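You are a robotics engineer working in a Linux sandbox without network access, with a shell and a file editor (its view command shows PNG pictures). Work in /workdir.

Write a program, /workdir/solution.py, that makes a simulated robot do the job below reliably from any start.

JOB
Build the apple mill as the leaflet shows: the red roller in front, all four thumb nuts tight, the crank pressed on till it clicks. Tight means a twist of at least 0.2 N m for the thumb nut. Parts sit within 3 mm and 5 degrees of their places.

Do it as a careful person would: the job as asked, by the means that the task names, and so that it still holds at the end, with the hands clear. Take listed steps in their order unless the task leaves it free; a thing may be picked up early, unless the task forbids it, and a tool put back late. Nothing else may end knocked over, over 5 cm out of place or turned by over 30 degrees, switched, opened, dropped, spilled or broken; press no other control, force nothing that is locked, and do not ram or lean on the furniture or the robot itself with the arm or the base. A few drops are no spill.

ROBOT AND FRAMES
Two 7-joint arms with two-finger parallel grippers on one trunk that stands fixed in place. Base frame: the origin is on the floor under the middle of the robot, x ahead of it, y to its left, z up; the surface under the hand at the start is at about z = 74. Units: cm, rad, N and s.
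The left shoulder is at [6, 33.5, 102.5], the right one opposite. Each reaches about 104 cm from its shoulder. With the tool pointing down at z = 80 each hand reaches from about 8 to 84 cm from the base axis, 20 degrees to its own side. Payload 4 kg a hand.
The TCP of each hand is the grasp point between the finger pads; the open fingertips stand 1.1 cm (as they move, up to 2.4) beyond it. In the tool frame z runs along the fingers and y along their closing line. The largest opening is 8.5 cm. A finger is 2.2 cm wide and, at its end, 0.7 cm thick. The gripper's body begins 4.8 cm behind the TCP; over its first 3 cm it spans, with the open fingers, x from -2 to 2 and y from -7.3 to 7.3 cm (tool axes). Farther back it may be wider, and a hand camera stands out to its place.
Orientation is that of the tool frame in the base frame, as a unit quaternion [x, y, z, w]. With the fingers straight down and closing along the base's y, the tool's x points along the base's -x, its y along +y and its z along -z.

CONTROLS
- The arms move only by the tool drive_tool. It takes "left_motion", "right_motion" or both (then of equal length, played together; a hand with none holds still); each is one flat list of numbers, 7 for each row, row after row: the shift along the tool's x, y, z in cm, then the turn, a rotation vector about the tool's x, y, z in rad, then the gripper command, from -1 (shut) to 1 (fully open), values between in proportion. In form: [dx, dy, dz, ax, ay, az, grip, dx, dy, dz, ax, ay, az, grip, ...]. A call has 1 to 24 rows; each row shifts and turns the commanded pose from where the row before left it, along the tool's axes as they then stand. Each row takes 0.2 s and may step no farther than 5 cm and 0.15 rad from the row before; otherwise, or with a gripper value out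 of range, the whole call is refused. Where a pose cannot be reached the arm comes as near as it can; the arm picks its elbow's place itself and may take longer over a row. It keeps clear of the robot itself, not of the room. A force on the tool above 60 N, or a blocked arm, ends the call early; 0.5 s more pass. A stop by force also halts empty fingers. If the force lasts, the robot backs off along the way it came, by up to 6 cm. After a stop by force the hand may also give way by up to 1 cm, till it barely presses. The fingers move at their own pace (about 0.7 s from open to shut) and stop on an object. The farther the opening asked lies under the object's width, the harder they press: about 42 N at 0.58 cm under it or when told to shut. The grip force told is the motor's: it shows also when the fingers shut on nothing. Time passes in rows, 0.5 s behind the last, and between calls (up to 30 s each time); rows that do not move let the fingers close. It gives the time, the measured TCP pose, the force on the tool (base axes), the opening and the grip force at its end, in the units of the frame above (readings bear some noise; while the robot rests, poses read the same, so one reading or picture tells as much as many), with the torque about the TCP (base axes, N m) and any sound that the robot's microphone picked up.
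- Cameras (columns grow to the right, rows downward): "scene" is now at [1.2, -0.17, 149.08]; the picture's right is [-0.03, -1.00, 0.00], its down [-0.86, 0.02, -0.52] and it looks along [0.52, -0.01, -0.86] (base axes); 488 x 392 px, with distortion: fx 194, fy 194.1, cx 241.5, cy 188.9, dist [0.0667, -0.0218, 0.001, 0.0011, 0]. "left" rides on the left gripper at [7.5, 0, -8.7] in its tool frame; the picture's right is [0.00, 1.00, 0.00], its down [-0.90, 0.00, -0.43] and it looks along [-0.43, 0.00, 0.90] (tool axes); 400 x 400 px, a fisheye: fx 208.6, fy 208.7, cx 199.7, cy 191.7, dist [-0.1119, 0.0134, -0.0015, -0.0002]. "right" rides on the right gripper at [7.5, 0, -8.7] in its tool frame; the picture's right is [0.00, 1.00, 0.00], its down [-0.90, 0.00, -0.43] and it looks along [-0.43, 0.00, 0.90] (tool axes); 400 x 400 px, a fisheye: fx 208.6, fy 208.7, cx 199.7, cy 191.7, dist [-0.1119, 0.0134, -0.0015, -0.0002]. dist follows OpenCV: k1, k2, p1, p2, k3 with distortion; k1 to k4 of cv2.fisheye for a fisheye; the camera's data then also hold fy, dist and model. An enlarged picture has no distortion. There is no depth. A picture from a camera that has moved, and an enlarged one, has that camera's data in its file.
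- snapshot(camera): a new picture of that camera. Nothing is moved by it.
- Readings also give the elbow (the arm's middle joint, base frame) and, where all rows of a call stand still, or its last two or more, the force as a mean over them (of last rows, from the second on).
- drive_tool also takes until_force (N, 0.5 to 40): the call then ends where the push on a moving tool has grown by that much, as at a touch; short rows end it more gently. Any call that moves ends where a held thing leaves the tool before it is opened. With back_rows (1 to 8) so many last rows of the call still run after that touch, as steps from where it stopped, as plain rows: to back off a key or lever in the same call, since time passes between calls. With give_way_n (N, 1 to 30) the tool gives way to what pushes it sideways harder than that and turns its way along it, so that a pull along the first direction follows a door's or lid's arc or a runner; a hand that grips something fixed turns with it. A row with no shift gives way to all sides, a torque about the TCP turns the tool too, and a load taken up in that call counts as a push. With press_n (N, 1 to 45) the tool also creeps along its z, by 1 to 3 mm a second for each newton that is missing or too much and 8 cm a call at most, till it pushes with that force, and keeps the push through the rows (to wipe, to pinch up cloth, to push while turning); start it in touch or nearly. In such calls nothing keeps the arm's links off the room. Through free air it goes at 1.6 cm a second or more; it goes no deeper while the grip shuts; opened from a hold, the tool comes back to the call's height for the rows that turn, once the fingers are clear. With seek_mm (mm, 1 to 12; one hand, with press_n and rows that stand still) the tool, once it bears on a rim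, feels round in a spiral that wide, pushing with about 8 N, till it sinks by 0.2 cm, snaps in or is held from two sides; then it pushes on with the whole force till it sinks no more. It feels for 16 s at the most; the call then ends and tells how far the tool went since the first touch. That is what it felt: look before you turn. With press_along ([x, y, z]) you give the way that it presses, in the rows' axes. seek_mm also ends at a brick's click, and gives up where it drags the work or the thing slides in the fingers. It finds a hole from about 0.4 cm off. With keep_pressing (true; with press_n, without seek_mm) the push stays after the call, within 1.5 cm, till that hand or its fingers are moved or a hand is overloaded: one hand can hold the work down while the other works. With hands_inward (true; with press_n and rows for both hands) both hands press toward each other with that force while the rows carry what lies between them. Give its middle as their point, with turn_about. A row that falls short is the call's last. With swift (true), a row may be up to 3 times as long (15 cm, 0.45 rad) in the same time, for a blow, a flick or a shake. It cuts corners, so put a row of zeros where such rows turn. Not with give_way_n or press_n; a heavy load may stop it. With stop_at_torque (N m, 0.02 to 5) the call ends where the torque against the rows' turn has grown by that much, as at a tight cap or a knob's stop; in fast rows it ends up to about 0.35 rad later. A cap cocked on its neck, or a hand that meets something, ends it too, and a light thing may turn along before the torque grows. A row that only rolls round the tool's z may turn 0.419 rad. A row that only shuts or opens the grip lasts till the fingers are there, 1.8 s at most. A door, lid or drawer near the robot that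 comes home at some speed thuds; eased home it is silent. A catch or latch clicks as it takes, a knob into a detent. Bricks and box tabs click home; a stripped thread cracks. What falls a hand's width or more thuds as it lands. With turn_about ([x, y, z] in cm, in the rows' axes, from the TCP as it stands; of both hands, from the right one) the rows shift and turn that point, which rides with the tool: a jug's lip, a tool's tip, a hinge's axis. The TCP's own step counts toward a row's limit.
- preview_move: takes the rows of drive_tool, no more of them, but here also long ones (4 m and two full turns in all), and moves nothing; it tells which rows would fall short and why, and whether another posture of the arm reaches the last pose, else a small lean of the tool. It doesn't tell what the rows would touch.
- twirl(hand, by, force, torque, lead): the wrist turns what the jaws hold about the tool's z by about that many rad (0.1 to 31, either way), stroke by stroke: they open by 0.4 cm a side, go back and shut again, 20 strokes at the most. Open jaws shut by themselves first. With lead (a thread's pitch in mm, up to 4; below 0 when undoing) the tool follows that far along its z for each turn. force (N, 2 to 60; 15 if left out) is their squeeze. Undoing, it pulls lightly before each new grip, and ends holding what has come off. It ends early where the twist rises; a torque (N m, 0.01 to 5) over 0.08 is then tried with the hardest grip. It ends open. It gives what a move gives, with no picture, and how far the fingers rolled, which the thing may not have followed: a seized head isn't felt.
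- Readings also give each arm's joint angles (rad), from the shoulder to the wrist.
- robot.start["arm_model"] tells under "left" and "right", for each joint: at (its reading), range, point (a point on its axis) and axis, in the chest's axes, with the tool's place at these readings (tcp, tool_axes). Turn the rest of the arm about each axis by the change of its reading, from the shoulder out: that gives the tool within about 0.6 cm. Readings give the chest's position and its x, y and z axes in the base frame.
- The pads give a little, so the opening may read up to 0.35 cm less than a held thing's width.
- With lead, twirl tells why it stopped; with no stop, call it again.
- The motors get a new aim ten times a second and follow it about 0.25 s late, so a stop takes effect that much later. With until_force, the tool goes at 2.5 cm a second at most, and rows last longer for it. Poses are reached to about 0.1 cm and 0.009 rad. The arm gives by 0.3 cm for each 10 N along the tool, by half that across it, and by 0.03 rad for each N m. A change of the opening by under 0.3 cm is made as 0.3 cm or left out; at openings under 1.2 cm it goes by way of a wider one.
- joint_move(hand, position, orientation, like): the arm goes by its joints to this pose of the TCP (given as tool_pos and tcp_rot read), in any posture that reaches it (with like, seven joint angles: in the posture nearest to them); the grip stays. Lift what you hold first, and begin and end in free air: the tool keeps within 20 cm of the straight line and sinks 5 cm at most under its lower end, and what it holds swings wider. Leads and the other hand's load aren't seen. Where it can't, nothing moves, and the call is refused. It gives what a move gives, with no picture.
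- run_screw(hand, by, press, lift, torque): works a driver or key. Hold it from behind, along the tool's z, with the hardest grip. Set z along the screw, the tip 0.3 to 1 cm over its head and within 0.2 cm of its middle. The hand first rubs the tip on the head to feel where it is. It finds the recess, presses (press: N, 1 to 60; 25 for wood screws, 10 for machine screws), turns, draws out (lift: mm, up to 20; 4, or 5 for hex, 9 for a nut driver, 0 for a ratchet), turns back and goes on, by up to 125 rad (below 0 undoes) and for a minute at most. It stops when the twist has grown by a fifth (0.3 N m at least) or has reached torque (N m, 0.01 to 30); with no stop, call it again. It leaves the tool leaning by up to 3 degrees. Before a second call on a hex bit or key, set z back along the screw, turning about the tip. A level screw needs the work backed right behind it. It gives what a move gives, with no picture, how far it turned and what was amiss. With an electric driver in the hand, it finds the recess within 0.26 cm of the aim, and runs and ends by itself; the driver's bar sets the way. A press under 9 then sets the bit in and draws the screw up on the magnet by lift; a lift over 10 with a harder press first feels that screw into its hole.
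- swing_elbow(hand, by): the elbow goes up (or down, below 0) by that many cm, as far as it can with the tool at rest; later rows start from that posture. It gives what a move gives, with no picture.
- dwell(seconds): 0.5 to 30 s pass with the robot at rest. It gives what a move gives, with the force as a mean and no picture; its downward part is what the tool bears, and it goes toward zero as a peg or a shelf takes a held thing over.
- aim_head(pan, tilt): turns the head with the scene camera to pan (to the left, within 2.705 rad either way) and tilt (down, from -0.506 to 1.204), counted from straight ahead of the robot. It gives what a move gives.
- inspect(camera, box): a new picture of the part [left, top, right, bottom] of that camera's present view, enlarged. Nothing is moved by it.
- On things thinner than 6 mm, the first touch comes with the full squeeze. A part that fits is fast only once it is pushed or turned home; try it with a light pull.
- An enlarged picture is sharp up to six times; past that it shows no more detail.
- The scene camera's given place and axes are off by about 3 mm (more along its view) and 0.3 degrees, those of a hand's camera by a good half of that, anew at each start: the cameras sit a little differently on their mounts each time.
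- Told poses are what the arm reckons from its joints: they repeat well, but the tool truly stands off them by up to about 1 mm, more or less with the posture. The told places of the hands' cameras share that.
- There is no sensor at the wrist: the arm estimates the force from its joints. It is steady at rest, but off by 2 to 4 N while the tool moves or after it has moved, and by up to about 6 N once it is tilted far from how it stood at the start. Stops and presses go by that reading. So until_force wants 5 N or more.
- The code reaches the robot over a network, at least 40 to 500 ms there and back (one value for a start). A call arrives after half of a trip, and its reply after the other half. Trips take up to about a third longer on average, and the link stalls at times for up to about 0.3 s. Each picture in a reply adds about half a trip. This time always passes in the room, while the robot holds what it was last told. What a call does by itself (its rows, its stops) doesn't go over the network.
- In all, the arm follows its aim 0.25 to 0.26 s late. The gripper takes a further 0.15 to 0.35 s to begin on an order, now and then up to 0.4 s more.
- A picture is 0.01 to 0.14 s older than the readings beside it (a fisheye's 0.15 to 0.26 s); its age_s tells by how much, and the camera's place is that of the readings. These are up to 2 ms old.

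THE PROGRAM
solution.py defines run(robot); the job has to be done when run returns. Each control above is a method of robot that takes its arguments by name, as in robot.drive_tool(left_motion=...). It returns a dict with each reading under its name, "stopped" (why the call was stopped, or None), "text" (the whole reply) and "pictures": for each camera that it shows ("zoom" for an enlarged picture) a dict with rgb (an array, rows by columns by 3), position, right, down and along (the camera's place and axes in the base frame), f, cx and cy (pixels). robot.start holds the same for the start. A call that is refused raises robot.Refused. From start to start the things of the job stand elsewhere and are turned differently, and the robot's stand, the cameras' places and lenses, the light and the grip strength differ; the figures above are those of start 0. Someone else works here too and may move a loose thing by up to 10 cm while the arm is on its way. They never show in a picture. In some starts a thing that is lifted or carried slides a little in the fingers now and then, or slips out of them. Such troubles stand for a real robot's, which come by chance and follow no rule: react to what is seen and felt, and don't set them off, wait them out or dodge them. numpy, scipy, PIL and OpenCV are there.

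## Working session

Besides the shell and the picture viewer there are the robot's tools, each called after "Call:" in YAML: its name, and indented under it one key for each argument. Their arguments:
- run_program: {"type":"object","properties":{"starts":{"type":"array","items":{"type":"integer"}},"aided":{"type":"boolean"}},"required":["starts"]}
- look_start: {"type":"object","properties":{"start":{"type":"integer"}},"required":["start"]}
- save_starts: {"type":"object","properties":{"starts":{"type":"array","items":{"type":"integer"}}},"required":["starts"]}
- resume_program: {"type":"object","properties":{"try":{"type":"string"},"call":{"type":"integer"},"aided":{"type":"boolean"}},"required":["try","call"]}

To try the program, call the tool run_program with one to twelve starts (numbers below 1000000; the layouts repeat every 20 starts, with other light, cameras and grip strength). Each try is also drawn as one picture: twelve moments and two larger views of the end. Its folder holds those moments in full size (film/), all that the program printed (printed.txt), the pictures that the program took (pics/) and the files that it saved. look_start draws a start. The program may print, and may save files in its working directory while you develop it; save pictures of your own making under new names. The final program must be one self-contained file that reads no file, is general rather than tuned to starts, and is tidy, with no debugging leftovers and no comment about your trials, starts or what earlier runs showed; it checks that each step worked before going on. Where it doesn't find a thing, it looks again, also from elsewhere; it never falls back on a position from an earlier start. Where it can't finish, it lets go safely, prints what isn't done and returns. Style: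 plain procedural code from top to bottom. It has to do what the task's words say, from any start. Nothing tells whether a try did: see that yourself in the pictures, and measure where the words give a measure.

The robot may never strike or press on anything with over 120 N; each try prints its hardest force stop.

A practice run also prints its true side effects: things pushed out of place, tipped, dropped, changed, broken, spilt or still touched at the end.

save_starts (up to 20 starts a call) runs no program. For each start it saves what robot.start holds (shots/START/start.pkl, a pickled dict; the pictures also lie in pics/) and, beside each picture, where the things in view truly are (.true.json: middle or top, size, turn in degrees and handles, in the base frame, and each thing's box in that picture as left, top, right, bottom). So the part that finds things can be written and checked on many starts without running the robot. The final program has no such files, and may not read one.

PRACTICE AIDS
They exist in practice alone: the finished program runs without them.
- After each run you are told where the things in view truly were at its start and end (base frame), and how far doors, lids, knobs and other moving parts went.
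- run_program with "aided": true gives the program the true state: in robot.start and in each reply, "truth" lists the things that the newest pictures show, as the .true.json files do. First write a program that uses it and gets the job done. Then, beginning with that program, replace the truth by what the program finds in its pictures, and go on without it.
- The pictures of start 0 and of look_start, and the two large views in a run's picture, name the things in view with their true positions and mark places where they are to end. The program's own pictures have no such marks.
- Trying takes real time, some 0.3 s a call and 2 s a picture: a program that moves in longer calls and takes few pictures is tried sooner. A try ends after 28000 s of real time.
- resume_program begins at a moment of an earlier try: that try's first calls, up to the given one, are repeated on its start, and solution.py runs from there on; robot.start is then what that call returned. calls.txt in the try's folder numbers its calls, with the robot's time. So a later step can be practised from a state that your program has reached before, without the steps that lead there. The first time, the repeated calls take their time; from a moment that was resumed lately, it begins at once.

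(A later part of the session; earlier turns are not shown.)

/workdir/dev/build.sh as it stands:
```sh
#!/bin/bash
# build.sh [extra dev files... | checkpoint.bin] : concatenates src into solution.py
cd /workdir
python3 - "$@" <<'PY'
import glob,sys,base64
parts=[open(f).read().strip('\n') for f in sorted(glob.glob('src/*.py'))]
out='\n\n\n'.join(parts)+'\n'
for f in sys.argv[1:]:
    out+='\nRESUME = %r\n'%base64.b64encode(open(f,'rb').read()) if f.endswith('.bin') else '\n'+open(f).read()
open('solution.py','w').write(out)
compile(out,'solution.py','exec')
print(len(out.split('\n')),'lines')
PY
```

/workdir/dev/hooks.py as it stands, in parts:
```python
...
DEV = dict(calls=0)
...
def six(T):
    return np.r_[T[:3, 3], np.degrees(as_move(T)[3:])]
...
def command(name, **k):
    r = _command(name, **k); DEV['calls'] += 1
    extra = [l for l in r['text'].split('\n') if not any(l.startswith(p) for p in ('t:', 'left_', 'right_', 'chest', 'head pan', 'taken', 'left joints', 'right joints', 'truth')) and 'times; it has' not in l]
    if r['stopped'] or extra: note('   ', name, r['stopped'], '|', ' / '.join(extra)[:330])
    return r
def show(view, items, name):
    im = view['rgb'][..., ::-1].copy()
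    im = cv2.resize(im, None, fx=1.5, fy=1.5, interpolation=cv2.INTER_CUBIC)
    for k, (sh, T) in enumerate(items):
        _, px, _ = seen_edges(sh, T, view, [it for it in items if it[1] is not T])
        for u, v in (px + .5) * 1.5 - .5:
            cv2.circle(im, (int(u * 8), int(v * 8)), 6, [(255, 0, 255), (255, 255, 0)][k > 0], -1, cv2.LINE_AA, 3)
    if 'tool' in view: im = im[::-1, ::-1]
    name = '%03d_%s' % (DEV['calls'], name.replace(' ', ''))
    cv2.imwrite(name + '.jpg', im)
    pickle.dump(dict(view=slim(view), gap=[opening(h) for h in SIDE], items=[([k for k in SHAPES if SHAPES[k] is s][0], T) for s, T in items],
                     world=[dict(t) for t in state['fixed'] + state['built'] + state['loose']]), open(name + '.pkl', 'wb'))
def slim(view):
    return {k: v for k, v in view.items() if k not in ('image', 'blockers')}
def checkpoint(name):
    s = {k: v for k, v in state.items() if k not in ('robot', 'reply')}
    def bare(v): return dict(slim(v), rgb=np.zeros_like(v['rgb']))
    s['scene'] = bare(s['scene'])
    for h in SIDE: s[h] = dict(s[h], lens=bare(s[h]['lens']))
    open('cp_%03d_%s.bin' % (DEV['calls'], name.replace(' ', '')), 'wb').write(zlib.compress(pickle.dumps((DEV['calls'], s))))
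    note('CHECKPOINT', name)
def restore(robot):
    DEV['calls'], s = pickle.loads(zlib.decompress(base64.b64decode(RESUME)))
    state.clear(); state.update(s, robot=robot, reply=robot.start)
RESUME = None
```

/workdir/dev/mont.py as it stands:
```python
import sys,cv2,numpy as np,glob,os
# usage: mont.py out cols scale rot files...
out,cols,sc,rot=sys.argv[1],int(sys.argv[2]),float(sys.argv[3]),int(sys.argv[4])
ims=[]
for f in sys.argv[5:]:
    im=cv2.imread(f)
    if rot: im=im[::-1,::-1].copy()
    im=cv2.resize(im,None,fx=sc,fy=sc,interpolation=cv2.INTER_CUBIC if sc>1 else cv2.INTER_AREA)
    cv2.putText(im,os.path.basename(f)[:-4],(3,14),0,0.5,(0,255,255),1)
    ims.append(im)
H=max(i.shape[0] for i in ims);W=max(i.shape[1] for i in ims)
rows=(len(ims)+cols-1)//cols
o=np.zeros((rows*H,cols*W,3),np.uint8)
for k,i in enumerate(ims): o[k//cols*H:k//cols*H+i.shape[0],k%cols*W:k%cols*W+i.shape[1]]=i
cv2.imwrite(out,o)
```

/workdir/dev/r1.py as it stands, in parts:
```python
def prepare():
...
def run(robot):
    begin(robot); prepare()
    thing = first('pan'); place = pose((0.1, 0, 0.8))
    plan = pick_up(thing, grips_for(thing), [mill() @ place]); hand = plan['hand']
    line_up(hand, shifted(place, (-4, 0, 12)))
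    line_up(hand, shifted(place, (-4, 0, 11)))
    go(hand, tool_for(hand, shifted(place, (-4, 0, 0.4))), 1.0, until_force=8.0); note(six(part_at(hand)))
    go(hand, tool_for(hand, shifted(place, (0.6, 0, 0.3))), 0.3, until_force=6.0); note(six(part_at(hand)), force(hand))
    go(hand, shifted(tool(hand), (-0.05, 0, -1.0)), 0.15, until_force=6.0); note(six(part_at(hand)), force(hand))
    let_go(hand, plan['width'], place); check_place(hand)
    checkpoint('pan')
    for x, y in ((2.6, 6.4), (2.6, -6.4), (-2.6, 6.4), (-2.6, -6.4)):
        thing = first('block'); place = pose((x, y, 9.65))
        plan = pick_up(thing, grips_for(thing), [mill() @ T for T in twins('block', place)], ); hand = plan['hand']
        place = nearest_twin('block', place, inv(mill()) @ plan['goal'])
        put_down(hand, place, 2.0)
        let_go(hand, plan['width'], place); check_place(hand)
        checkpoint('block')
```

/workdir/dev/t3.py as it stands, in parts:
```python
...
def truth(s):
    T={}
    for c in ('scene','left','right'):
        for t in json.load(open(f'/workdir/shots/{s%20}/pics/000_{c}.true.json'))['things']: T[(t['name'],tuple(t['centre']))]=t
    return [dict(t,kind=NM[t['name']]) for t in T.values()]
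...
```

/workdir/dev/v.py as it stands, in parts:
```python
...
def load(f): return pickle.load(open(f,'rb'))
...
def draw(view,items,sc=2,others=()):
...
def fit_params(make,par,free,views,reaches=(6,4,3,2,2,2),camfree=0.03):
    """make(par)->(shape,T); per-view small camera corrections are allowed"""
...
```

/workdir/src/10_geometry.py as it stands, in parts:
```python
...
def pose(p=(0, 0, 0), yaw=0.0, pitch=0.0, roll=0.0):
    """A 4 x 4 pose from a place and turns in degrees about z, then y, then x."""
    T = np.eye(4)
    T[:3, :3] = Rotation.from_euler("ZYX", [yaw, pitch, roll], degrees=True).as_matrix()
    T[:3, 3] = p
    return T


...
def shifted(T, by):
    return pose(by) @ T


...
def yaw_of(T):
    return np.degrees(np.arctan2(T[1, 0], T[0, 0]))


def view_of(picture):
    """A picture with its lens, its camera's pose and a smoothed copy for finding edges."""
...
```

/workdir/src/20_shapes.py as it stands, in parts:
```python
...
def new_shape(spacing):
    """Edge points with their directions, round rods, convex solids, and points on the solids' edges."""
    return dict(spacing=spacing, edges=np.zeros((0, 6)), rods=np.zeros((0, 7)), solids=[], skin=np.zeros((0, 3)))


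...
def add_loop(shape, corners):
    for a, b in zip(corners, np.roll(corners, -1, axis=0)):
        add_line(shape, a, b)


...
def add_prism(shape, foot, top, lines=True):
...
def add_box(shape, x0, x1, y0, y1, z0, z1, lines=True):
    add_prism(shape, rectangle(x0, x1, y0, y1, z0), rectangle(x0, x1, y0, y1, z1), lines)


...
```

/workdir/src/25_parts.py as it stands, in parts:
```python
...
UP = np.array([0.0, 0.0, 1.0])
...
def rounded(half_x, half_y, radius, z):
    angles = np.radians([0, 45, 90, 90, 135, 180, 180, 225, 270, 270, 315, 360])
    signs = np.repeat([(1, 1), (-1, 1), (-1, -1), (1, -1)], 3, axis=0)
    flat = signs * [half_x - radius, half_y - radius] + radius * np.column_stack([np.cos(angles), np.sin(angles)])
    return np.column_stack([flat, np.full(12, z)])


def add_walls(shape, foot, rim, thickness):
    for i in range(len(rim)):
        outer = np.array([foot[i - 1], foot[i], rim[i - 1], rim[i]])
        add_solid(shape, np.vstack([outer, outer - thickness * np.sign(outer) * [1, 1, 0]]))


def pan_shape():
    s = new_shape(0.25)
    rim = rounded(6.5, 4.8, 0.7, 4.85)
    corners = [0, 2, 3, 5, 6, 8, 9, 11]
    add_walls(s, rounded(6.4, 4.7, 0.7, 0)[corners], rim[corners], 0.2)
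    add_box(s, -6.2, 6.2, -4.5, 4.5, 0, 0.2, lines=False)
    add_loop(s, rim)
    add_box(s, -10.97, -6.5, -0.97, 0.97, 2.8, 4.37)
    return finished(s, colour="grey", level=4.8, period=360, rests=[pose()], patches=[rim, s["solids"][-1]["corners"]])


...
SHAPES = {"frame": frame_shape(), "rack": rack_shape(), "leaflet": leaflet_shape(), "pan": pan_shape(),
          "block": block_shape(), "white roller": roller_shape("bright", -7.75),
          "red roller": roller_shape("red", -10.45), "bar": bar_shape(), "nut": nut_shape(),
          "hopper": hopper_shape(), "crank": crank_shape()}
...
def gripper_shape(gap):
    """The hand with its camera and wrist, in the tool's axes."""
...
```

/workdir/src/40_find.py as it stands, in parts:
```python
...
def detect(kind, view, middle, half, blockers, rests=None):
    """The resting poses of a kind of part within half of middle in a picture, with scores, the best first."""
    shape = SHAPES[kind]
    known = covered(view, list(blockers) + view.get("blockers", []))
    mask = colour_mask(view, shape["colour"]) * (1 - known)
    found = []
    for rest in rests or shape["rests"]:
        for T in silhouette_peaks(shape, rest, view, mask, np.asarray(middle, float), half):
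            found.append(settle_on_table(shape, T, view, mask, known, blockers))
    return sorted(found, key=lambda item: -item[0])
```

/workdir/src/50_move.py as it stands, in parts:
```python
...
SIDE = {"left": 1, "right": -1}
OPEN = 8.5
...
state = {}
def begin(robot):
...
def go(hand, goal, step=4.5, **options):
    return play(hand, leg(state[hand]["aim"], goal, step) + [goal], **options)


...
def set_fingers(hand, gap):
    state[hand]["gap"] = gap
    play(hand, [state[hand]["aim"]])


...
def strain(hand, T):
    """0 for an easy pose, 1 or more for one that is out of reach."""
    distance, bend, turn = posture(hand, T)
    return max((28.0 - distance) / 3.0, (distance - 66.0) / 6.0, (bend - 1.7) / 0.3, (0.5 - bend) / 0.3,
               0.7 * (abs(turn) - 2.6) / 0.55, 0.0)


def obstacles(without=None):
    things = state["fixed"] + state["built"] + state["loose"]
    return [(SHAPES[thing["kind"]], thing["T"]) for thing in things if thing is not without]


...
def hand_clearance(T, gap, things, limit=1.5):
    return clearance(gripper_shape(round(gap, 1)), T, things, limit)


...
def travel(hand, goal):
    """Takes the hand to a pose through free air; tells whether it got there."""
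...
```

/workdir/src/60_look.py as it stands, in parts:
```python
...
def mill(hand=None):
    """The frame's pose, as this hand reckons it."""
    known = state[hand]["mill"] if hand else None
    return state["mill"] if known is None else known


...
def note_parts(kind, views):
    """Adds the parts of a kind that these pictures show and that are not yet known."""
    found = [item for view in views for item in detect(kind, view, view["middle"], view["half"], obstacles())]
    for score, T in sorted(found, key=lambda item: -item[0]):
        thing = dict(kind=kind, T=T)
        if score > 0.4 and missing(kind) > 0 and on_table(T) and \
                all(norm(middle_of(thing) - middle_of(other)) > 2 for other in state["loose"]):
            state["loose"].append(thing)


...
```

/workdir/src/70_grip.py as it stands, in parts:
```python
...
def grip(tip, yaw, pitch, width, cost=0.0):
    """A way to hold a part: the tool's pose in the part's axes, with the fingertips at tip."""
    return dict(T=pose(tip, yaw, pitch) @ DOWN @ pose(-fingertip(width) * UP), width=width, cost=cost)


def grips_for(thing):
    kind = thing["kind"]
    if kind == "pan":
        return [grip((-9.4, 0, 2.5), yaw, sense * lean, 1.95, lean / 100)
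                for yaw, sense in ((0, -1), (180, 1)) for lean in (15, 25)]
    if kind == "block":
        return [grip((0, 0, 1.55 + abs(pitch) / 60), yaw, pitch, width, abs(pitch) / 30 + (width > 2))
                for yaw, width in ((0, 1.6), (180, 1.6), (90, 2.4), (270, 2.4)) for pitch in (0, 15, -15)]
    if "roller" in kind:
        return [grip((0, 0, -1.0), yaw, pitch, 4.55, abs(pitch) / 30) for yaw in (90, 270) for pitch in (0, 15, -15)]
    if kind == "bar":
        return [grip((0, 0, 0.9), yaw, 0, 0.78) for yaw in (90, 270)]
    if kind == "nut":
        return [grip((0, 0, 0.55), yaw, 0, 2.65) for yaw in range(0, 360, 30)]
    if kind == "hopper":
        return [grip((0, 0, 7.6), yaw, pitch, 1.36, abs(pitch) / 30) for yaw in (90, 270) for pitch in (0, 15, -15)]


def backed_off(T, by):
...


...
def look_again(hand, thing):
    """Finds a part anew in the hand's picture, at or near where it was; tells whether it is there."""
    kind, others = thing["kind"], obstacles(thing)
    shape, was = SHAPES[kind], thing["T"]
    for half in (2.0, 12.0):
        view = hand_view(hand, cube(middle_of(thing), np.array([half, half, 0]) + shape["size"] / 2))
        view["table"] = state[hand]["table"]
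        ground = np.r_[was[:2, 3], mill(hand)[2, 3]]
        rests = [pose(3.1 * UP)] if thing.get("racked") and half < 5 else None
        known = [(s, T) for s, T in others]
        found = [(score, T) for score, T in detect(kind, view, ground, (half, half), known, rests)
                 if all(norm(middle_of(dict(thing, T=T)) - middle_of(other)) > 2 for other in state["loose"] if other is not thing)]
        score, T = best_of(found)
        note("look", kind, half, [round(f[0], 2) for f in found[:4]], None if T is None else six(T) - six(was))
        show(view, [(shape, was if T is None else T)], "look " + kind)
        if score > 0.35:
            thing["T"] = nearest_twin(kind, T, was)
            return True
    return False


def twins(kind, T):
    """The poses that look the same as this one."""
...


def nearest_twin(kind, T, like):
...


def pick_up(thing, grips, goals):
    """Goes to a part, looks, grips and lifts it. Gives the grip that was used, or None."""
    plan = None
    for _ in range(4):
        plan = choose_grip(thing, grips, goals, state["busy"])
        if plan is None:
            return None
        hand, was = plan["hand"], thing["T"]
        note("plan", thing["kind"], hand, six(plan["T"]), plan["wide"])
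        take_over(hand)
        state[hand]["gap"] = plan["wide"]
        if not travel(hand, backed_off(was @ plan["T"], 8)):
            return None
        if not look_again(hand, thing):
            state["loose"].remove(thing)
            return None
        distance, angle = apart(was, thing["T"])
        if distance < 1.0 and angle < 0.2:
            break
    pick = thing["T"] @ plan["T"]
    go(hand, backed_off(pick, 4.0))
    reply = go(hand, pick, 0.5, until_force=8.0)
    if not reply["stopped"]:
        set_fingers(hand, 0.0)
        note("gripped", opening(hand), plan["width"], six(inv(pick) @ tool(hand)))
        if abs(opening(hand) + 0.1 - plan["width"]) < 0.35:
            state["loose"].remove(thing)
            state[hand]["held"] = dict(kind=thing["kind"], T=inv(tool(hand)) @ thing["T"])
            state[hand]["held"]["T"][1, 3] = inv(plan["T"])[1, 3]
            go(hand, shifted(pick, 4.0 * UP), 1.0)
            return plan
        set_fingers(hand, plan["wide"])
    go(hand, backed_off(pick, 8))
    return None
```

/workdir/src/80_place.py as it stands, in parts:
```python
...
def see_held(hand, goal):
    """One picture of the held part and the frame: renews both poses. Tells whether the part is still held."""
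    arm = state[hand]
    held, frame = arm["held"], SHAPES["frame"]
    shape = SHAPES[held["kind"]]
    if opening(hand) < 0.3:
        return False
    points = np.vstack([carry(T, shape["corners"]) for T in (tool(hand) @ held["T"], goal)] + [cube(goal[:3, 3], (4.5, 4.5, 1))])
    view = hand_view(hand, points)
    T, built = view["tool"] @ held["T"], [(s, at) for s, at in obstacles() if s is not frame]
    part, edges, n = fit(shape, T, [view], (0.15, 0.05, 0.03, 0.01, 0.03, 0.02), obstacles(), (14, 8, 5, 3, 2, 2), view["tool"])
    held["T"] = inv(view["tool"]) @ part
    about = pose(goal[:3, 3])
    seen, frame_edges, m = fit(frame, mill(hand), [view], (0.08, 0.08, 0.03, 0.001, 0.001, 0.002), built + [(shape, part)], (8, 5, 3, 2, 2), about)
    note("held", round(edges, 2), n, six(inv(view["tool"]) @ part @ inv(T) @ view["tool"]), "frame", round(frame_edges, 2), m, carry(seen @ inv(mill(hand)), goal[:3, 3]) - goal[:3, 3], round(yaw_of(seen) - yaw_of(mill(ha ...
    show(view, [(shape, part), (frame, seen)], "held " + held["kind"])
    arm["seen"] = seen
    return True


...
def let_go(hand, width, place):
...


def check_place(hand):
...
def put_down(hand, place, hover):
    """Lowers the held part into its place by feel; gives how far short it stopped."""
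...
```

```bash
cd /workdir; cat > dev/t4.py <<'E'
from t3 import *
seen=set()
for s in (0,6):
  for t in truth(s):
    if (t['kind'],s) not in seen: seen.add((t['kind'],s)); print(s,{k:v for k,v in t.items() if k not in('name','box')})
d='/workdir/runs/004_start0/'
V=lambda *ns:[view_of(load(d+n+'.pkl')) for n in ns]
O=lambda p:type('o',(),p)
def dv(f):
    D=load(f); v=view_of(D['view']); v['T']=D['view']['T']; return v,D
def pan(p):
    g=O(p); s=new_shape(0.25)
    top=rounded(g.a,g.b,g.r,g.h); foot=rounded(g.a,g.b,g.r,0)
    add_prism(s,foot,top,False); add_loop(s,top);add_loop(s,rounded(g.a,g.b,g.r,g.fz)); add_loop(s,rounded(g.a-g.t,g.b-g.t,g.r-g.t,g.h))
    add_box(s,-g.L,-g.a,-g.w,g.w,g.z0,g.z1)
    return s,pose((g.X,g.Y,g.Z),g.yaw)
v,D=dv('/workdir/runs/009_start0/046_lookpan.pkl')
T=D['items'][0][1]; print(T[:3,3],yaw_of(T))
vs=[v]+V('p_side','p_top')
p=dict(X=T[0,3],Y=T[1,3],Z=73.85,yaw=yaw_of(T),a=6.5,b=4.8,r=.8,h=4.95,t=.3,L=11,w=1.1,z0=3,z1=4.4,fz=0.1)
p['X']-=0.4*np.cos(np.radians(-p['yaw']+180))*1; 
p,vs=fit_params(pan,p,[k for k in p if k not in ('Z',)],vs,(12,8,6,4,3,2,2),camfree=0.1)
cv2.imwrite('/workdir/pics/a.png',np.hstack([draw(w,[pan(p)],1.3)[::-1,::-1] for w in vs]))
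E
cd dev; python3 t4.py
```

```text
0 {'centre': [42.9, 48.1, 76.5], 'size': [9.6, 17.5, 5.0], 'yaw': 82.0, 'tilt': 0, 'foot_top_z': [74.0, 79.0], 'kind': 'pan'}
0 {'centre': [29.3, 6.8, 75.3], 'size': [1.6, 2.4, 2.6], 'yaw': 75.0, 'tilt': 0, 'foot_top_z': [74.0, 76.6], 'kind': 'block'}
0 {'centre': [44.1, 24.1, 77.1], 'size': [4.6, 4.6, 18.3], 'yaw': 180.0, 'tilt': 90, 'foot_top_z': [74.4, 79.8], 'kind': 'red roller'}
0 {'centre': [51.9, 25.5, 77.1], 'size': [4.6, 4.6, 15.6], 'yaw': 0.0, 'tilt': 90, 'foot_top_z': [74.4, 79.8], 'kind': 'white roller'}
0 {'centre': [35.1, 0.6, 75.0], 'size': [2.2, 15.0, 2.1], 'yaw': -177.0, 'tilt': 0, 'foot_top_z': [74.0, 76.1], 'kind': 'bar'}
0 {'centre': [47.2, -44.7, 78.8], 'size': [15.5, 14.4, 9.6], 'yaw': -152.0, 'tilt': 0, 'foot_top_z': [74.0, 83.6], 'kind': 'hopper'}
0 {'centre': [34.2, -11.1, 74.8], 'size': [2.7, 2.7, 1.7], 'yaw': -112.0, 'tilt': 0, 'foot_top_z': [74.0, 75.7], 'kind': 'nut'}
0 {'centre': [44.7, -27.7, 75.1], 'size': [9.3, 2.6, 6.0], 'yaw': -161.0, 'tilt': 90, 'foot_top_z': [73.6, 76.7], 'kind': 'crank'}
0 {'centre': [73.5, 26.4, 87.3], 'size': [42.0, 19.3, 26.5], 'yaw': -82.0, 'tilt': 0, 'foot_top_z': [74.0, 100.5], 'kind': 'leaflet'}
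6 {'centre': [50.4, 48.9, 76.5], 'size': [9.6, 17.5, 5.0], 'yaw': 158.0, 'tilt': 0, 'foot_top_z': [74.0, 79.0], 'kind': 'pan'}
6 {'centre': [65.7, 32.5, 75.3], 'size': [1.6, 2.4, 2.6], 'yaw': -164.0, 'tilt': 0, 'foot_top_z': [74.0, 76.6], 'kind': 'block'}
6 {'centre': [49.1, 24.2, 77.1], 'size': [4.6, 4.6, 18.3], 'yaw': -180.0, 'tilt': 90, 'foot_top_z': [74.4, 79.8], 'kind': 'red roller'}
6 {'centre': [56.9, 25.5, 77.1], 'size': [4.6, 4.6, 15.6], 'yaw': 0.0, 'tilt': 90, 'foot_top_z': [74.4, 79.8], 'kind': 'white roller'}
6 {'centre': [67.6, 20.9, 75.0], 'size': [2.2, 15.0, 2.1], 'yaw': -178.0, 'tilt': 0, 'foot_top_z': [74.0, 76.1], 'kind': 'bar'}
6 {'centre': [77.6, -34.4, 78.8], 'size': [15.5, 14.4, 9.6], 'yaw': -111.0, 'tilt': 0, 'foot_top_z': [74.0, 83.6], 'kind': 'hopper'}
6 {'centre': [34.8, -5.1, 74.8], 'size': [2.7, 2.7, 1.7], 'yaw': -59.0, 'tilt': 0, 'foot_top_z': [74.0, 75.7], 'kind': 'nut'}
6 {'centre': [42.3, -34.8, 77.0], 'size': [9.3, 2.6, 6.0], 'yaw': -111.0, 'tilt': 0, 'foot_top_z': [74.0, 80.0], 'kind': 'crank'}
6 {'centre': [80.9, 15.0, 87.3], 'size': [42.0, 19.3, 26.5], 'yaw': -90.0, 'tilt': 0, 'foot_top_z': [74.0, 100.5], 'kind': 'leaflet'}
[40.92  48.507 73.854] 171.31650641017845
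n 1326 found 1220 med 0.15 {'X': 40.608, 'Y': 48.434, 'yaw': 171.907, 'a': 6.491, 'b': 4.779, 'r': 0.65, 'h': 4.939, 't': 0.0, 'L': 10.908, 'w': 1.054, 'z0': 3.168, 'z1': 4.559, 'fz': 0.333}
```

View /workdir/pics/a.png

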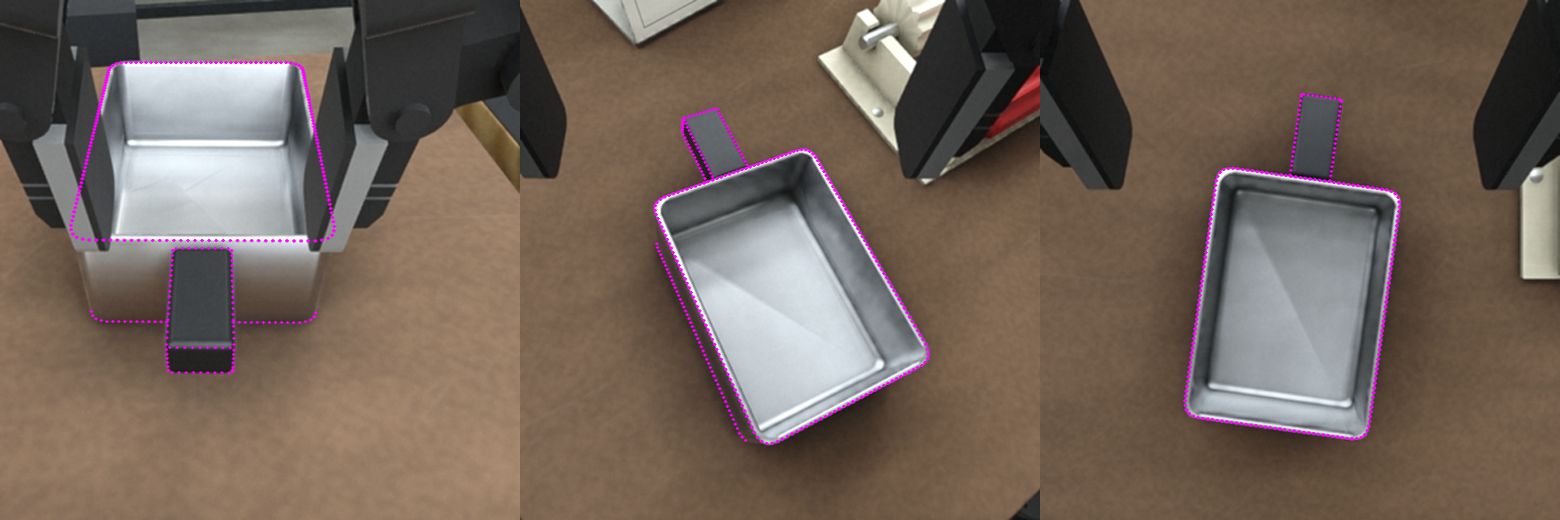

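```bash
cd /workdir; python3 - <<'E'
p='/workdir/src/25_parts.py'; s=open(p).read()
s=s.replace("rim = rounded(6.5, 4.8, 0.7, 4.85)","rim = rounded(6.49, 4.78, 0.65, 4.94)")
s=s.replace("""    add_loop(s, rim)
    add_box(s, -10.97, -6.5, -0.97, 0.97, 2.8, 4.37)""","""    add_loop(s, rim)
    add_loop(s, rounded(6.49, 4.78, 0.65, 0.3))
    add_box(s, -10.92, -6.5, -1.07, 1.07, 3.2, 4.58)""")
s=s.replace("add_walls(s, rounded(6.4, 4.7, 0.7, 0)[corners], rim[corners], 0.2)","add_walls(s, rim[corners] * [1, 1, 0], rim[corners], 0.25)")
s=s.replace('level=4.8,','level=4.9,')
open(p,'w').write(s)
p='/workdir/src/70_grip.py'; s=open(p).read()
s=s.replace("grip((-9.4, 0, 2.5), yaw, sense * lean, 1.95, lean / 100)","grip((-9.3, 0, 2.6), yaw, sense * lean, 2.25, lean / 100)")
s=s.replace('''        state[hand]["gap"] = plan["wide"]
        if not travel(hand, backed_off(was @ plan["T"], 8)):''','''        above = backed_off(was @ plan["T"], 8)
        state[hand]["gap"] = OPEN if hand_clearance(above, OPEN, obstacles()) > 1.4 else plan["wide"]
        if not travel(hand, above):''')
s=s.replace('''    go(hand, backed_off(pick, 4.0))
''','''    set_fingers(hand, plan["wide"])
    go(hand, backed_off(pick, 4.0))
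''')
s=s.replace("[round(f[0], 2) for f in found[:4]]","np.array([f[0] for f in found[:4]])")
open(p,'w').write(s)
p='/workdir/dev/r1.py'; s=open(p).read()
s=s.replace("    begin(robot); prepare()","    restore(robot) if RESUME else (begin(robot), prepare())")
open(p,'w').write(s)
E
dev/build.sh dev/hooks.py dev/r1.py runs/009_start0/cp_044_surveyed.bin; sed -n 42,46p runs/009_start0/calls.txt
```

```text
1235 lines
42 74.7 s drive_tool
43 75.5 s drive_tool
44 75.7 s inspect
45 80.2 s drive_tool
46 80.3 s inspect
```

Call:
resume_program:
  try: "009_start0"
  call: 44

```text
start 0: the program crashed; ended at 128 s after 37 calls; force stops 0; side effects: none; picture: runs/010_start0/film.png
truly, at the start (base frame, cm): pulp pan middle [42.9, 48.1, 76.5], turned 82.0 degrees; bearing block middle [29.3, 6.8, 75.3], turned 75.0 degrees; bearing block middle [57.8, 21.9, 75.3], turned 111.0 degrees; bearing block middle [33.9, 18.7, 75.3], turned 157.0 degrees; bearing block middle [46.3, -10.2, 75.3], turned -137.0 degrees; drive roller middle [44.1, 24.1, 77.1], turned 180.0 degrees; idle roller middle [51.9, 25.5, 77.1], turned 0.0 degrees; clamp bar middle [35.1, 0.6, 75.0], turned -177.0 degrees; clamp bar middle [62.5, -20.5, 75.0], turned 86.0 degrees; apple hopper middle [47.2, -44.7, 78.8], turned -152.0 degrees; thumb nut middle [34.2, -11.1, 74.8], turned -112.0 degrees; thumb nut middle [31.8, -17.9, 74.8], turned -103.0 degrees; thumb nut middle [51.3, -16.1, 74.8], turned -105.0 degrees; thumb nut middle [28.5, -8.7, 74.8], turned -78.0 degrees; mill crank middle [44.7, -27.7, 75.1], turned -161.0 degrees; mill leaflet middle [73.5, 26.4, 87.3], turned -82.0 degrees
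truly, at the end (base frame, cm): pulp pan middle [46.8, 3.0, 77.3], turned -90.0 degrees; bearing block middle [29.3, 6.8, 75.3], turned 75.0 degrees; bearing block middle [57.8, 21.9, 75.3], turned 111.0 degrees; bearing block middle [33.9, 18.7, 75.3], turned 157.0 degrees; bearing block middle [46.3, -10.2, 75.3], turned -137.0 degrees; drive roller middle [44.1, 24.1, 77.1], turned 180.0 degrees; idle roller middle [51.9, 25.5, 77.1], turned 0.0 degrees; clamp bar middle [35.1, 0.6, 75.0], turned -177.0 degrees; clamp bar middle [62.5, -20.5, 75.0], turned 86.0 degrees; apple hopper middle [47.2, -44.7, 78.8], turned -152.0 degrees; thumb nut middle [34.2, -11.1, 74.8], turned -112.0 degrees; thumb nut middle [31.8, -17.9, 74.8], turned -103.0 degrees; thumb nut middle [51.3, -16.1, 74.8], turned -105.0 degrees; thumb nut middle [28.5, -8.7, 74.8], turned -78.0 degrees; mill crank middle [44.7, -27.7, 75.1], turned -161.0 degrees; mill leaflet middle [73.5, 26.4, 87.3], turned -82.0 degrees
 0.    0.01 -0.42]
[50|86] gripped 2.2 2.25 [-0.02 -0.01  0.05  0.11  0.13  0.01]
[54|95] held 0.63 98 [ 0.04  0.01 -0.   -0.02 -0.98  0.26] frame 0.79 150 [0.05 0.01 0.01] -0.0
[54|95] off [-0.09 -0.01  0.1  -0.05 -1.09 -0.28]
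[56|96] held 0.65 98 [ 0.01 -0.01 -0.    0.   -0.05 -0.27] frame 0.78 149 [ 0.04 -0.01  0.  ] -0.0
[56|96] off [-0.07  0.03 -0.05 -0.13  0.13  0.09]
[61|101] held 0.62 98 [-0.    0.02 -0.   -0.04  0.02  0.31] frame 0.79 154 [ 0.06 -0.    0.  ] -0.0
[61|101] off [-0.04 -0.05  0.04 -0.02  0.15 -0.2 ]
[64|104] held 0.66 98 [ 0.    0.   -0.   -0.01  0.12  0.06] frame 0.85 136 [0.04 0.   0.  ] 0.01
[64|104] off [-0.14  0.04  0.02  0.07  0.39  0.2 ]
[69|108] held 0.61 98 [ 0.   -0.   -0.   -0.02 -0.08  0.07] frame 0.85 140 [ 0.06 -0.03  0.  ] 0.0
[69|108] off [-0.08  0.09 -0.01 -0.08  0.19 -0.22]
[71|110] held 0.64 98 [ 0.   -0.   -0.   -0.05  0.09  0.01] frame 0.82 140 [0.07 0.02 0.01] 0.0
[71|110] off [-0.05 -0.04 -0.03  0.06 -0.05  0.03]
[76|119] [-3.94 -0.05  1.18  0.06 -0.05  0.03]
[77|123]     drive_tool stopped in row 16 (left hand): the force on the tool changed by as much as was asked; the commanded pose now lies on the row's line, as far along as the tool got | stopped in row 16 (left hand): the force on the tool changed by as much as was asked; the commanded pose now lies on the row's line, as far along as the tool got
[77|123] [ 0.08 -0.02  1.05  0.06 -0.05  0.03] [ 1.6  1.4 -0.6]
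[78|125]     drive_tool stopped in row 5 (left hand): the force on the tool changed by as much as was asked; the commanded pose now lies on the row's line, as far along as the tool got | stopped in row 5 (left hand): the force on the tool changed by as much as was asked; the commanded pose now lies on the row's line, as far along as the tool got
[78|125] [ 0.11 -0.08  0.92  0.19 -0.86 -0.07] [0.7 0.3 1.6]
[81|128] placed pan 0.68 162 [-0.01  0.   -0.13  0.03  0.96  0.1 ]
[81|128] CHECKPOINT pan
Traceback (most recent call last):
  File "solution.py", line 1228, in run
    plan = pick_up(thing, grips_for(thing), [mill() @ T for T in twins('block', place)], ); hand = plan['hand']
                                                                                                   ~~~~^^^^^^^^
TypeError: 'NoneType' object is not subscriptable
```

```bash
cd /workdir; cat > dev/off.py <<'E'
import glob
for f in sorted(glob.glob('/workdir/src/*.py'))+['/workdir/dev/hooks.py']: exec(compile(open(f).read(),f,'exec'))
def note(*a): print(*a)
def load(f): return pickle.load(open(f,'rb'))
def load_cp(f):
    DEV['calls'], s = pickle.loads(zlib.decompress(open(f,'rb').read())); state.clear(); state.update(s)
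def dv(f):
    D=load(f); v=view_of(D['view']); v['T']=D['view']['T']
    if 'tool' in v:
        g=D['gap'][0] if D.get('hand','')=='left' else D['gap'][1] if D.get('hand','')=='right' else D['gap'][0]
        v['blockers']=[(gripper_shape(round(max(g,0),1))['sight'],v['tool'])]
    return v,D
def first(kind): return [t for t in state['loose'] if t['kind'] == kind][0]
E
cat > dev/t5.py <<'E'
exec(open('/workdir/dev/off.py').read())
load_cp('/workdir/runs/010_start0/cp_081_pan.bin')
thing=first('block'); print(six(thing['T'])); place=pose((2.6,6.4,9.65))
around=obstacles(thing)
for way in grips_for(thing):
    pick=thing['T']@way['T']; put=mill()@place@way['T']
    print(six(way['T']),[round(strain(h,pick),2) for h in SIDE],round(hand_clearance(pick,way['width'],around),2),round(hand_clearance(put,way['width'],around),2),[round(strain(h,put),2) for h in SIDE])
for t in state['loose']: print(t['kind'],six(t['T']))
E
python3 dev/t5.py; ls runs/010_start0;  python3 dev/mont.py pics/a.png 3 0.9 0 runs/010_start0/{046*,054*,081*}.jpg
```

```text
[ 57.73  21.89  76.45 177.02  32.6    0.  ]
[  0.     0.     3.95   0.   180.     0.  ] [np.float64(2.64), np.float64(5.2)] -36.1 0.2 [0.0, 0.0]
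[   0.62    0.      4.11   -0.   -165.     -0.  ] [np.float64(3.2), np.float64(6.15)] -36.34 0.14 [0.0, np.float64(0.77)]
[ -0.62   0.     4.11   0.   165.     0.  ] [np.float64(2.18), np.float64(4.13)] -36.34 0.17 [0.0, 0.0]
[  0.     0.     3.95 180.    -0.     0.  ] [np.float64(2.64), np.float64(5.2)] -36.1 0.2 [0.0, 0.0]
[ -0.62   0.     4.11 178.46  -0.    23.49] [np.float64(2.18), np.float64(4.13)] -36.34 0.17 [0.0, 0.0]
[   0.62   -0.      4.11 -178.46    0.     23.49] [np.float64(3.2), np.float64(6.15)] -36.34 0.14 [0.0, np.float64(0.77)]
[   0.      0.      3.92  127.28 -127.28   -0.  ] [np.float64(2.64), np.float64(5.2)] -36.07 0.2 [0.0, 0.0]
[   0.      0.61    4.09  119.27 -119.27   15.7 ] [np.float64(2.95), np.float64(4.66)] -36.31 0.17 [0.0, np.float64(0.71)]
[  -0.     -0.61    4.09 -119.27  119.27   15.7 ] [np.float64(2.25), np.float64(5.66)] -36.31 0.17 [0.0, 0.0]
[  0.     0.     3.92 127.28 127.28   0.  ] [np.float64(2.64), np.float64(5.2)] -36.07 0.2 [0.0, 0.0]
[  -0.     -0.61    4.09 -119.27 -119.27  -15.7 ] [np.float64(2.25), np.float64(5.66)] -36.31 0.17 [0.0, 0.0]
[  0.     0.61   4.09 119.27 119.27 -15.7 ] [np.float64(2.95), np.float64(4.66)] -36.31 0.17 [0.0, np.float64(0.71)]
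red roller [43.98 25.43 76.95 -0.   -0.   -0.02]
white roller [51.82 25.47 76.95  0.01  0.    0.11]
hopper [ 47.15 -44.71  73.83  -0.     0.   118.27]
crank [  48.81  -29.39   75.13    4.06    0.7  -160.49]
bar [ 62.57 -20.54  73.83  -0.     0.   175.67]
bar [35.15  0.55 73.85  0.   -0.   93.31]
block [ 57.73  21.89  76.45 177.02  32.6    0.  ]
block [33.83 18.61 73.85  0.    0.   65.84]
block [ 29.27   6.7   73.85  -0.     0.   -13.74]
block [ 46.24 -10.19  73.85   0.     0.   133.86]
nut [ 51.26 -16.17  73.85   0.     0.     0.24]
nut [ 31.78 -18.02  73.85  -0.     0.     0.09]
nut [ 34.17 -11.19  73.85   0.     0.     0.53]
nut [28.48 -8.81 73.85  0.    0.    1.81]
046_lookpan.jpg
046_lookpan.pkl
054_heldpan.jpg
054_heldpan.pkl
056_heldpan.jpg
056_heldpan.pkl
061_heldpan.jpg
061_heldpan.pkl
064_heldpan.jpg
064_heldpan.pkl
069_heldpan.jpg
069_heldpan.pkl
071_heldpan.jpg
071_heldpan.pkl
081_placedpan.jpg
081_placedpan.pkl
calls.txt
cp_081_pan.bin
film
film.png
pics
printed.txt
solution.py
```

View /workdir/pics/a.png

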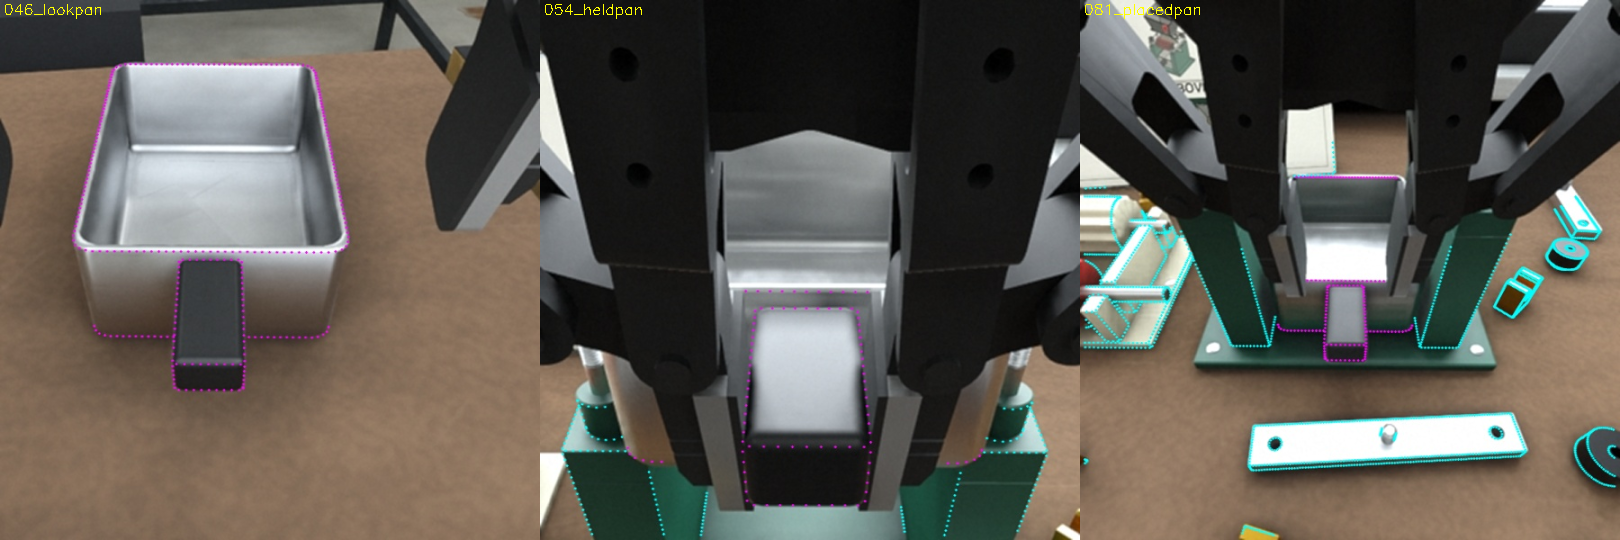

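```bash
cd /workdir; python3 - <<'E'
p='/workdir/src/40_find.py'; s=open(p).read()
s=s.replace('''    return sorted(found, key=lambda item: -item[0])''','''    return sorted(found, key=lambda item: -item[0])''')
open(p,'w').write(s)
p='/workdir/src/60_look.py'; s=open(p).read()
s=s.replace('''    for score, T in sorted(found, key=lambda item: -item[0]):
        thing''','''    for score, T in sorted(found, key=lambda item: -item[0] - 0.15 * (kind != "crank" and item[1][2, 2] > 0.9)):
        thing''')
open(p,'w').write(s)
p='/workdir/src/80_place.py'; s=open(p).read()
s=s.replace('''(14, 8, 5, 3, 2, 2), view["tool"])''','''(14, 8, 5, 3, 2, 2), view["tool"], view["tool"] @ held["taken"])''')
open(p,'w').write(s)
p='/workdir/src/70_grip.py'; s=open(p).read()
s=s.replace('''            go(hand, shifted(pick, 4.0 * UP), 1.0)''','''            state[hand]["held"]["taken"] = state[hand]["held"]["T"]
            go(hand, shifted(pick, 4.0 * UP), 1.0)''')
open(p,'w').write(s)
p='/workdir/dev/hooks.py'; s=open(p).read()
s=s.replace("""note('   ', name, r['stopped'], '|', ' / '.join(extra)[:330])""","""note('   ', name, '|', (' / '.join(extra) or r['stopped']).replace('the force on the tool changed by as much as was asked', 'TOUCH').replace("; the commanded pose now lies on the row's line, as far along as the tool got", '')[:400])""")
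s=s.replace("dict(view=slim(view), gap","dict(view=slim(view), hand=state['busy'], gap")
open(p,'w').write(s)
E
cat > dev/r2.py <<'E'
def first(kind): return [t for t in state['loose'] if t['kind'] == kind][0]
def run(robot):
    restore(robot)
    first('block')['T'] = first('block')['T'] @ inv(SHAPES['block']['rests'][3])
    for x, y in ((2.6, 6.4), (2.6, -6.4), (-2.6, 6.4), (-2.6, -6.4)):
        thing = first('block'); place = pose((x, y, 9.65))
        plan = pick_up(thing, grips_for(thing), [mill() @ T for T in twins('block', place)], ); hand = plan['hand']
        place = nearest_twin('block', place, inv(mill()) @ plan['goal'])
        put_down(hand, place, 2.0)
        let_go(hand, plan['width'], place); check_place(hand)
        checkpoint('block')
E
dev/build.sh dev/hooks.py dev/r2.py runs/010_start0/cp_081_pan.bin; tail -3 runs/010_start0/calls.txt
```

```text
1217 lines
79 126.3 s drive_tool
80 128.2 s drive_tool
81 128.3 s inspect
```

Call:
resume_program:
  try: "010_start0"
  call: 81

```text
start 0: the program ran to its end; ended at 243 s after 75 calls; force stops 0; side effects: none; picture: runs/011_start0/film.png
truly, at the start (base frame, cm): pulp pan middle [42.9, 48.1, 76.5], turned 82.0 degrees; bearing block middle [29.3, 6.8, 75.3], turned 75.0 degrees; bearing block middle [57.8, 21.9, 75.3], turned 111.0 degrees; bearing block middle [33.9, 18.7, 75.3], turned 157.0 degrees; bearing block middle [46.3, -10.2, 75.3], turned -137.0 degrees; drive roller middle [44.1, 24.1, 77.1], turned 180.0 degrees; idle roller middle [51.9, 25.5, 77.1], turned 0.0 degrees; clamp bar middle [35.1, 0.6, 75.0], turned -177.0 degrees; clamp bar middle [62.5, -20.5, 75.0], turned 86.0 degrees; apple hopper middle [47.2, -44.7, 78.8], turned -152.0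 degrees; thumb nut middle [34.2, -11.1, 74.8], turned -112.0 degrees; thumb nut middle [31.8, -17.9, 74.8], turned -103.0 degrees; thumb nut middle [51.3, -16.1, 74.8], turned -105.0 degrees; thumb nut middle [28.5, -8.7, 74.8], turned -78.0 degrees; mill crank middle [44.7, -27.7, 75.1], turned -161.0 degrees; mill leaflet middle [73.5, 26.4, 87.3], turned -82.0 degrees
truly, at the end (base frame, cm): pulp pan middle [46.8, 3.0, 77.3], turned -90.0 degrees; bearing block middle [46.4, 9.4, 85.0], turned 90.0 degrees; bearing block middle [51.6, 9.4, 85.0], turned 89.0 degrees; bearing block middle [33.9, 18.5, 75.3], turned 156.0 degrees; bearing block middle [46.4, -3.1, 85.6], turned -90.0 degrees; drive roller middle [44.1, 24.1, 77.1], turned 180.0 degrees; idle roller middle [51.9, 25.5, 77.1], turned 0.0 degrees; clamp bar middle [35.1, 0.6, 75.0], turned -177.0 degrees; clamp bar middle [62.5, -20.5, 75.0], turned 86.0 degrees; apple hopper middle [47.2, -44.7, 78.8], turned -152.0 degrees; thumb nut middle [34.2, -11.1, 74.8], turned -112.0 degrees; thumb nut middle [31.8, -17.9, 74.8], turned -103.0 degrees; thumb nut middle [51.3, -16.1, 74.8], turned -105.0 degrees; thumb nut middle [28.5, -8.7, 74.8], turned -78.0 degrees; mill crank middle [44.7, -27.7, 75.1], turned -161.0 degrees; mill leaflet middle [73.5, 26.4, 87.3], turned -82.0 degrees
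ool | stopped in row 13 (left hand): TOUCH
[99|155] down [ 0.1  -0.03  0.01 -0.23 -0.45 -0.19] [ 1.6 -0.9  1.1]
[102|158] placed block 0.9 211 [ 0.08  0.    0.   -0.07  0.86 -0.41]
[102|158] CHECKPOINT block
[102|158] plan block left [  0.     0.     3.95   0.   180.     0.  ] 4.0
[104|164] look block 2.0 [0.87 0.74 0.2  0.15] [ 0.07  0.04 -0.    0.    0.    0.03]
[108|171] gripped 1.61 1.6 [-0.08  0.   -0.05  0.   -0.   -0.04]
[109|172]     drive_tool | stopped in row 6 (left hand): the held thing left the tool; the commanded pose is now the measured one
[113|179] placed block 0.34 220 [ 0.02 -0.06  0.26 -1.12  0.09  0.27]
[113|179] CHECKPOINT block
[113|179] plan block left [  0.     0.     3.95   0.   180.     0.  ] 4.0
[115|184] look block 2.0 [0.7  0.51 0.48 0.1 ] [  0.07   0.03  -0.     0.01   0.   179.32]
[119|191] gripped 1.61 1.6 [-0.03  0.04 -0.   -0.23  0.03 -0.06]
[122|196] held 0.79 246 [-0.04 -0.02  0.    0.11  0.07 -0.19] frame 0.75 214 [ 0.01 -0.01  0.  ] 0.01
[122|196] off [ 0.06 -0.05 -0.01 -0.01 -0.    0.29]
[126|199] held 0.82 246 [ 0.01  0.    0.    0.03 -0.34  0.03] frame 0.75 216 [0.02 0.01 0.01] 0.02
[126|199] off [ 0.01 -0.09  0.02 -0.04 -0.34  0.26]
[130|202] held 0.82 246 [-0.01 -0.   -0.01 -0.1   0.55  0.03] frame 0.67 214 [ 0.01  0.01 -0.  ] 0.01
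[130|202] off [-0.02  0.01  0.01  0.05  0.66 -0.22]
[132|207]     drive_tool | stopped in row 13 (left hand): TOUCH
[132|207] down [ 0.04  0.    0.05  0.05  0.2  -0.33] [ 2.8  0.9 -1.1]
[135|210] placed block 0.92 210 [ 0.01  0.06 -0.05 -0.03  0.53 -0.33]
[135|210] CHECKPOINT block
[135|210] plan block right [ -0.62   0.     4.11   0.   165.     0.  ] 4.0
[138|220] look block 2.0 [0.81 0.66 0.34 0.19] [-0.    0.03 -0.02  0.   -0.   -1.44]
[142|227] gripped 1.61 1.6 [ 0.21  0.05  0.11  0.05  0.02 -0.09]
[145|232] held 0.74 199 [-0.02 -0.    0.   -0.02  0.29 -0.03] frame 0.84 113 [-0.06 -0.05  0.01] -0.03
[145|232] off [-0.16  0.03 -0.18  0.26  0.34 -0.05]
[148|234] held 0.76 201 [ 0.06 -0.01 -0.    0.01 -1.17 -0.  ] frame 0.87 110 [-0.08 -0.03  0.01] -0.02
[148|234] off [-0.04  0.02 -0.03 -0.32 -1.28 -0.02]
[152|238] held 0.72 201 [ 0.    0.    0.   -0.01  0.09 -0.08] frame 0.87 114 [-0.06 -0.04  0.01] -0.03
[152|238] off [ 0.02  0.04  0.01  0.24 -0.16  0.03]
[153|240]     drive_tool | stopped in row 7 (right hand): TOUCH
[153|240] down [ 0.03  0.05  1.35  0.24 -0.16  0.03] [ 2.  -2.1 -0.6]
[156|243] placed block 0.12 174 [-0.02  0.05 -0.13 -0.52 -0.25 -0.04]
[156|243] CHECKPOINT block
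```

```bash
cd /workdir; head -22 runs/011_start0/printed.txt | cut -c1-220; ls runs/011_start0/*.jpg | tr '\n' ' '; python3 dev/mont.py pics/a.png 3 0.9 0 runs/011_start0/{08*look*,09*held*,102*,130*,152*,156*}.jpg
```

```text
[81|128] plan block left [  0.     0.     3.95   0.   180.     0.  ] 4.0
[83|132] look block 2.0 [0.71 0.58 0.39 0.13] [ 0.13 -0.01 -0.   -0.    0.   -0.31]
[87|139] gripped 1.61 1.6 [-0.48 -0.16 -0.06  0.1   0.72  0.05]
[90|145]     swing_elbow | left hand out of reach, approached as far as the arm can: row 1
[92|147] held 0.86 248 [-0.03 -0.   -0.    0.07 -0.28 -0.06] frame 0.74 149 [0.02 0.01 0.  ] -0.0
[92|147] off [ 0.13 -0.03  0.07 -0.23 -0.25  0.07]
[95|149] held 0.85 247 [-0.01 -0.    0.   -0.1   0.02 -0.09] frame 0.81 155 [0.07 0.02 0.  ] 0.0
[95|149] off [-0.11  0.01 -0.02  0.33  0.24  0.15]
[98|152] held 0.83 247 [-0.    0.    0.   -0.01  0.   -0.01] frame 0.81 152 [0.05 0.01 0.01] 0.01
[98|152] off [ 0.04  0.   -0.02 -0.12 -0.22 -0.31]
[99|155]     drive_tool | stopped in row 13 (left hand): TOUCH
[99|155] down [ 0.1  -0.03  0.01 -0.23 -0.45 -0.19] [ 1.6 -0.9  1.1]
[102|158] placed block 0.9 211 [ 0.08  0.    0.   -0.07  0.86 -0.41]
[102|158] CHECKPOINT block
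[102|158] plan block left [  0.     0.     3.95   0.   180.     0.  ] 4.0
[104|164] look block 2.0 [0.87 0.74 0.2  0.15] [ 0.07  0.04 -0.    0.    0.    0.03]
[108|171] gripped 1.61 1.6 [-0.08  0.   -0.05  0.   -0.   -0.04]
[109|172]     drive_tool | stopped in row 6 (left hand): the held thing left the tool; the commanded pose is now the measured one
[113|179] placed block 0.34 220 [ 0.02 -0.06  0.26 -1.12  0.09  0.27]
[113|179] CHECKPOINT block
[113|179] plan block left [  0.     0.     3.95   0.   180.     0.  ] 4.0
[115|184] look block 2.0 [0.7  0.51 0.48 0.1 ] [  0.07   0.03  -0.     0.01   0.   179.32]
runs/011_start0/083_lookblock.jpg runs/011_start0/092_heldblock.jpg runs/011_start0/095_heldblock.jpg runs/011_start0/098_heldblock.jpg runs/011_start0/102_placedblock.jpg runs/011_start0/104_lookblock.jpg runs/011_start0/113_placedblock.jpg runs/011_start0/115_lookblock.jpg runs/011_start0/122_heldblock.jpg runs/011_start0/126_heldblock.jpg runs/011_start0/130_heldblock.jpg runs/011_start0/135_placedblock.jpg runs/011_start0/138_lookblock.jpg runs/011_start0/145_heldblock.jpg runs/011_start0/148_heldblock.jpg runs/011_start0/152_heldblock.jpg runs/011_start0/156_placedblock.jpg 
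```

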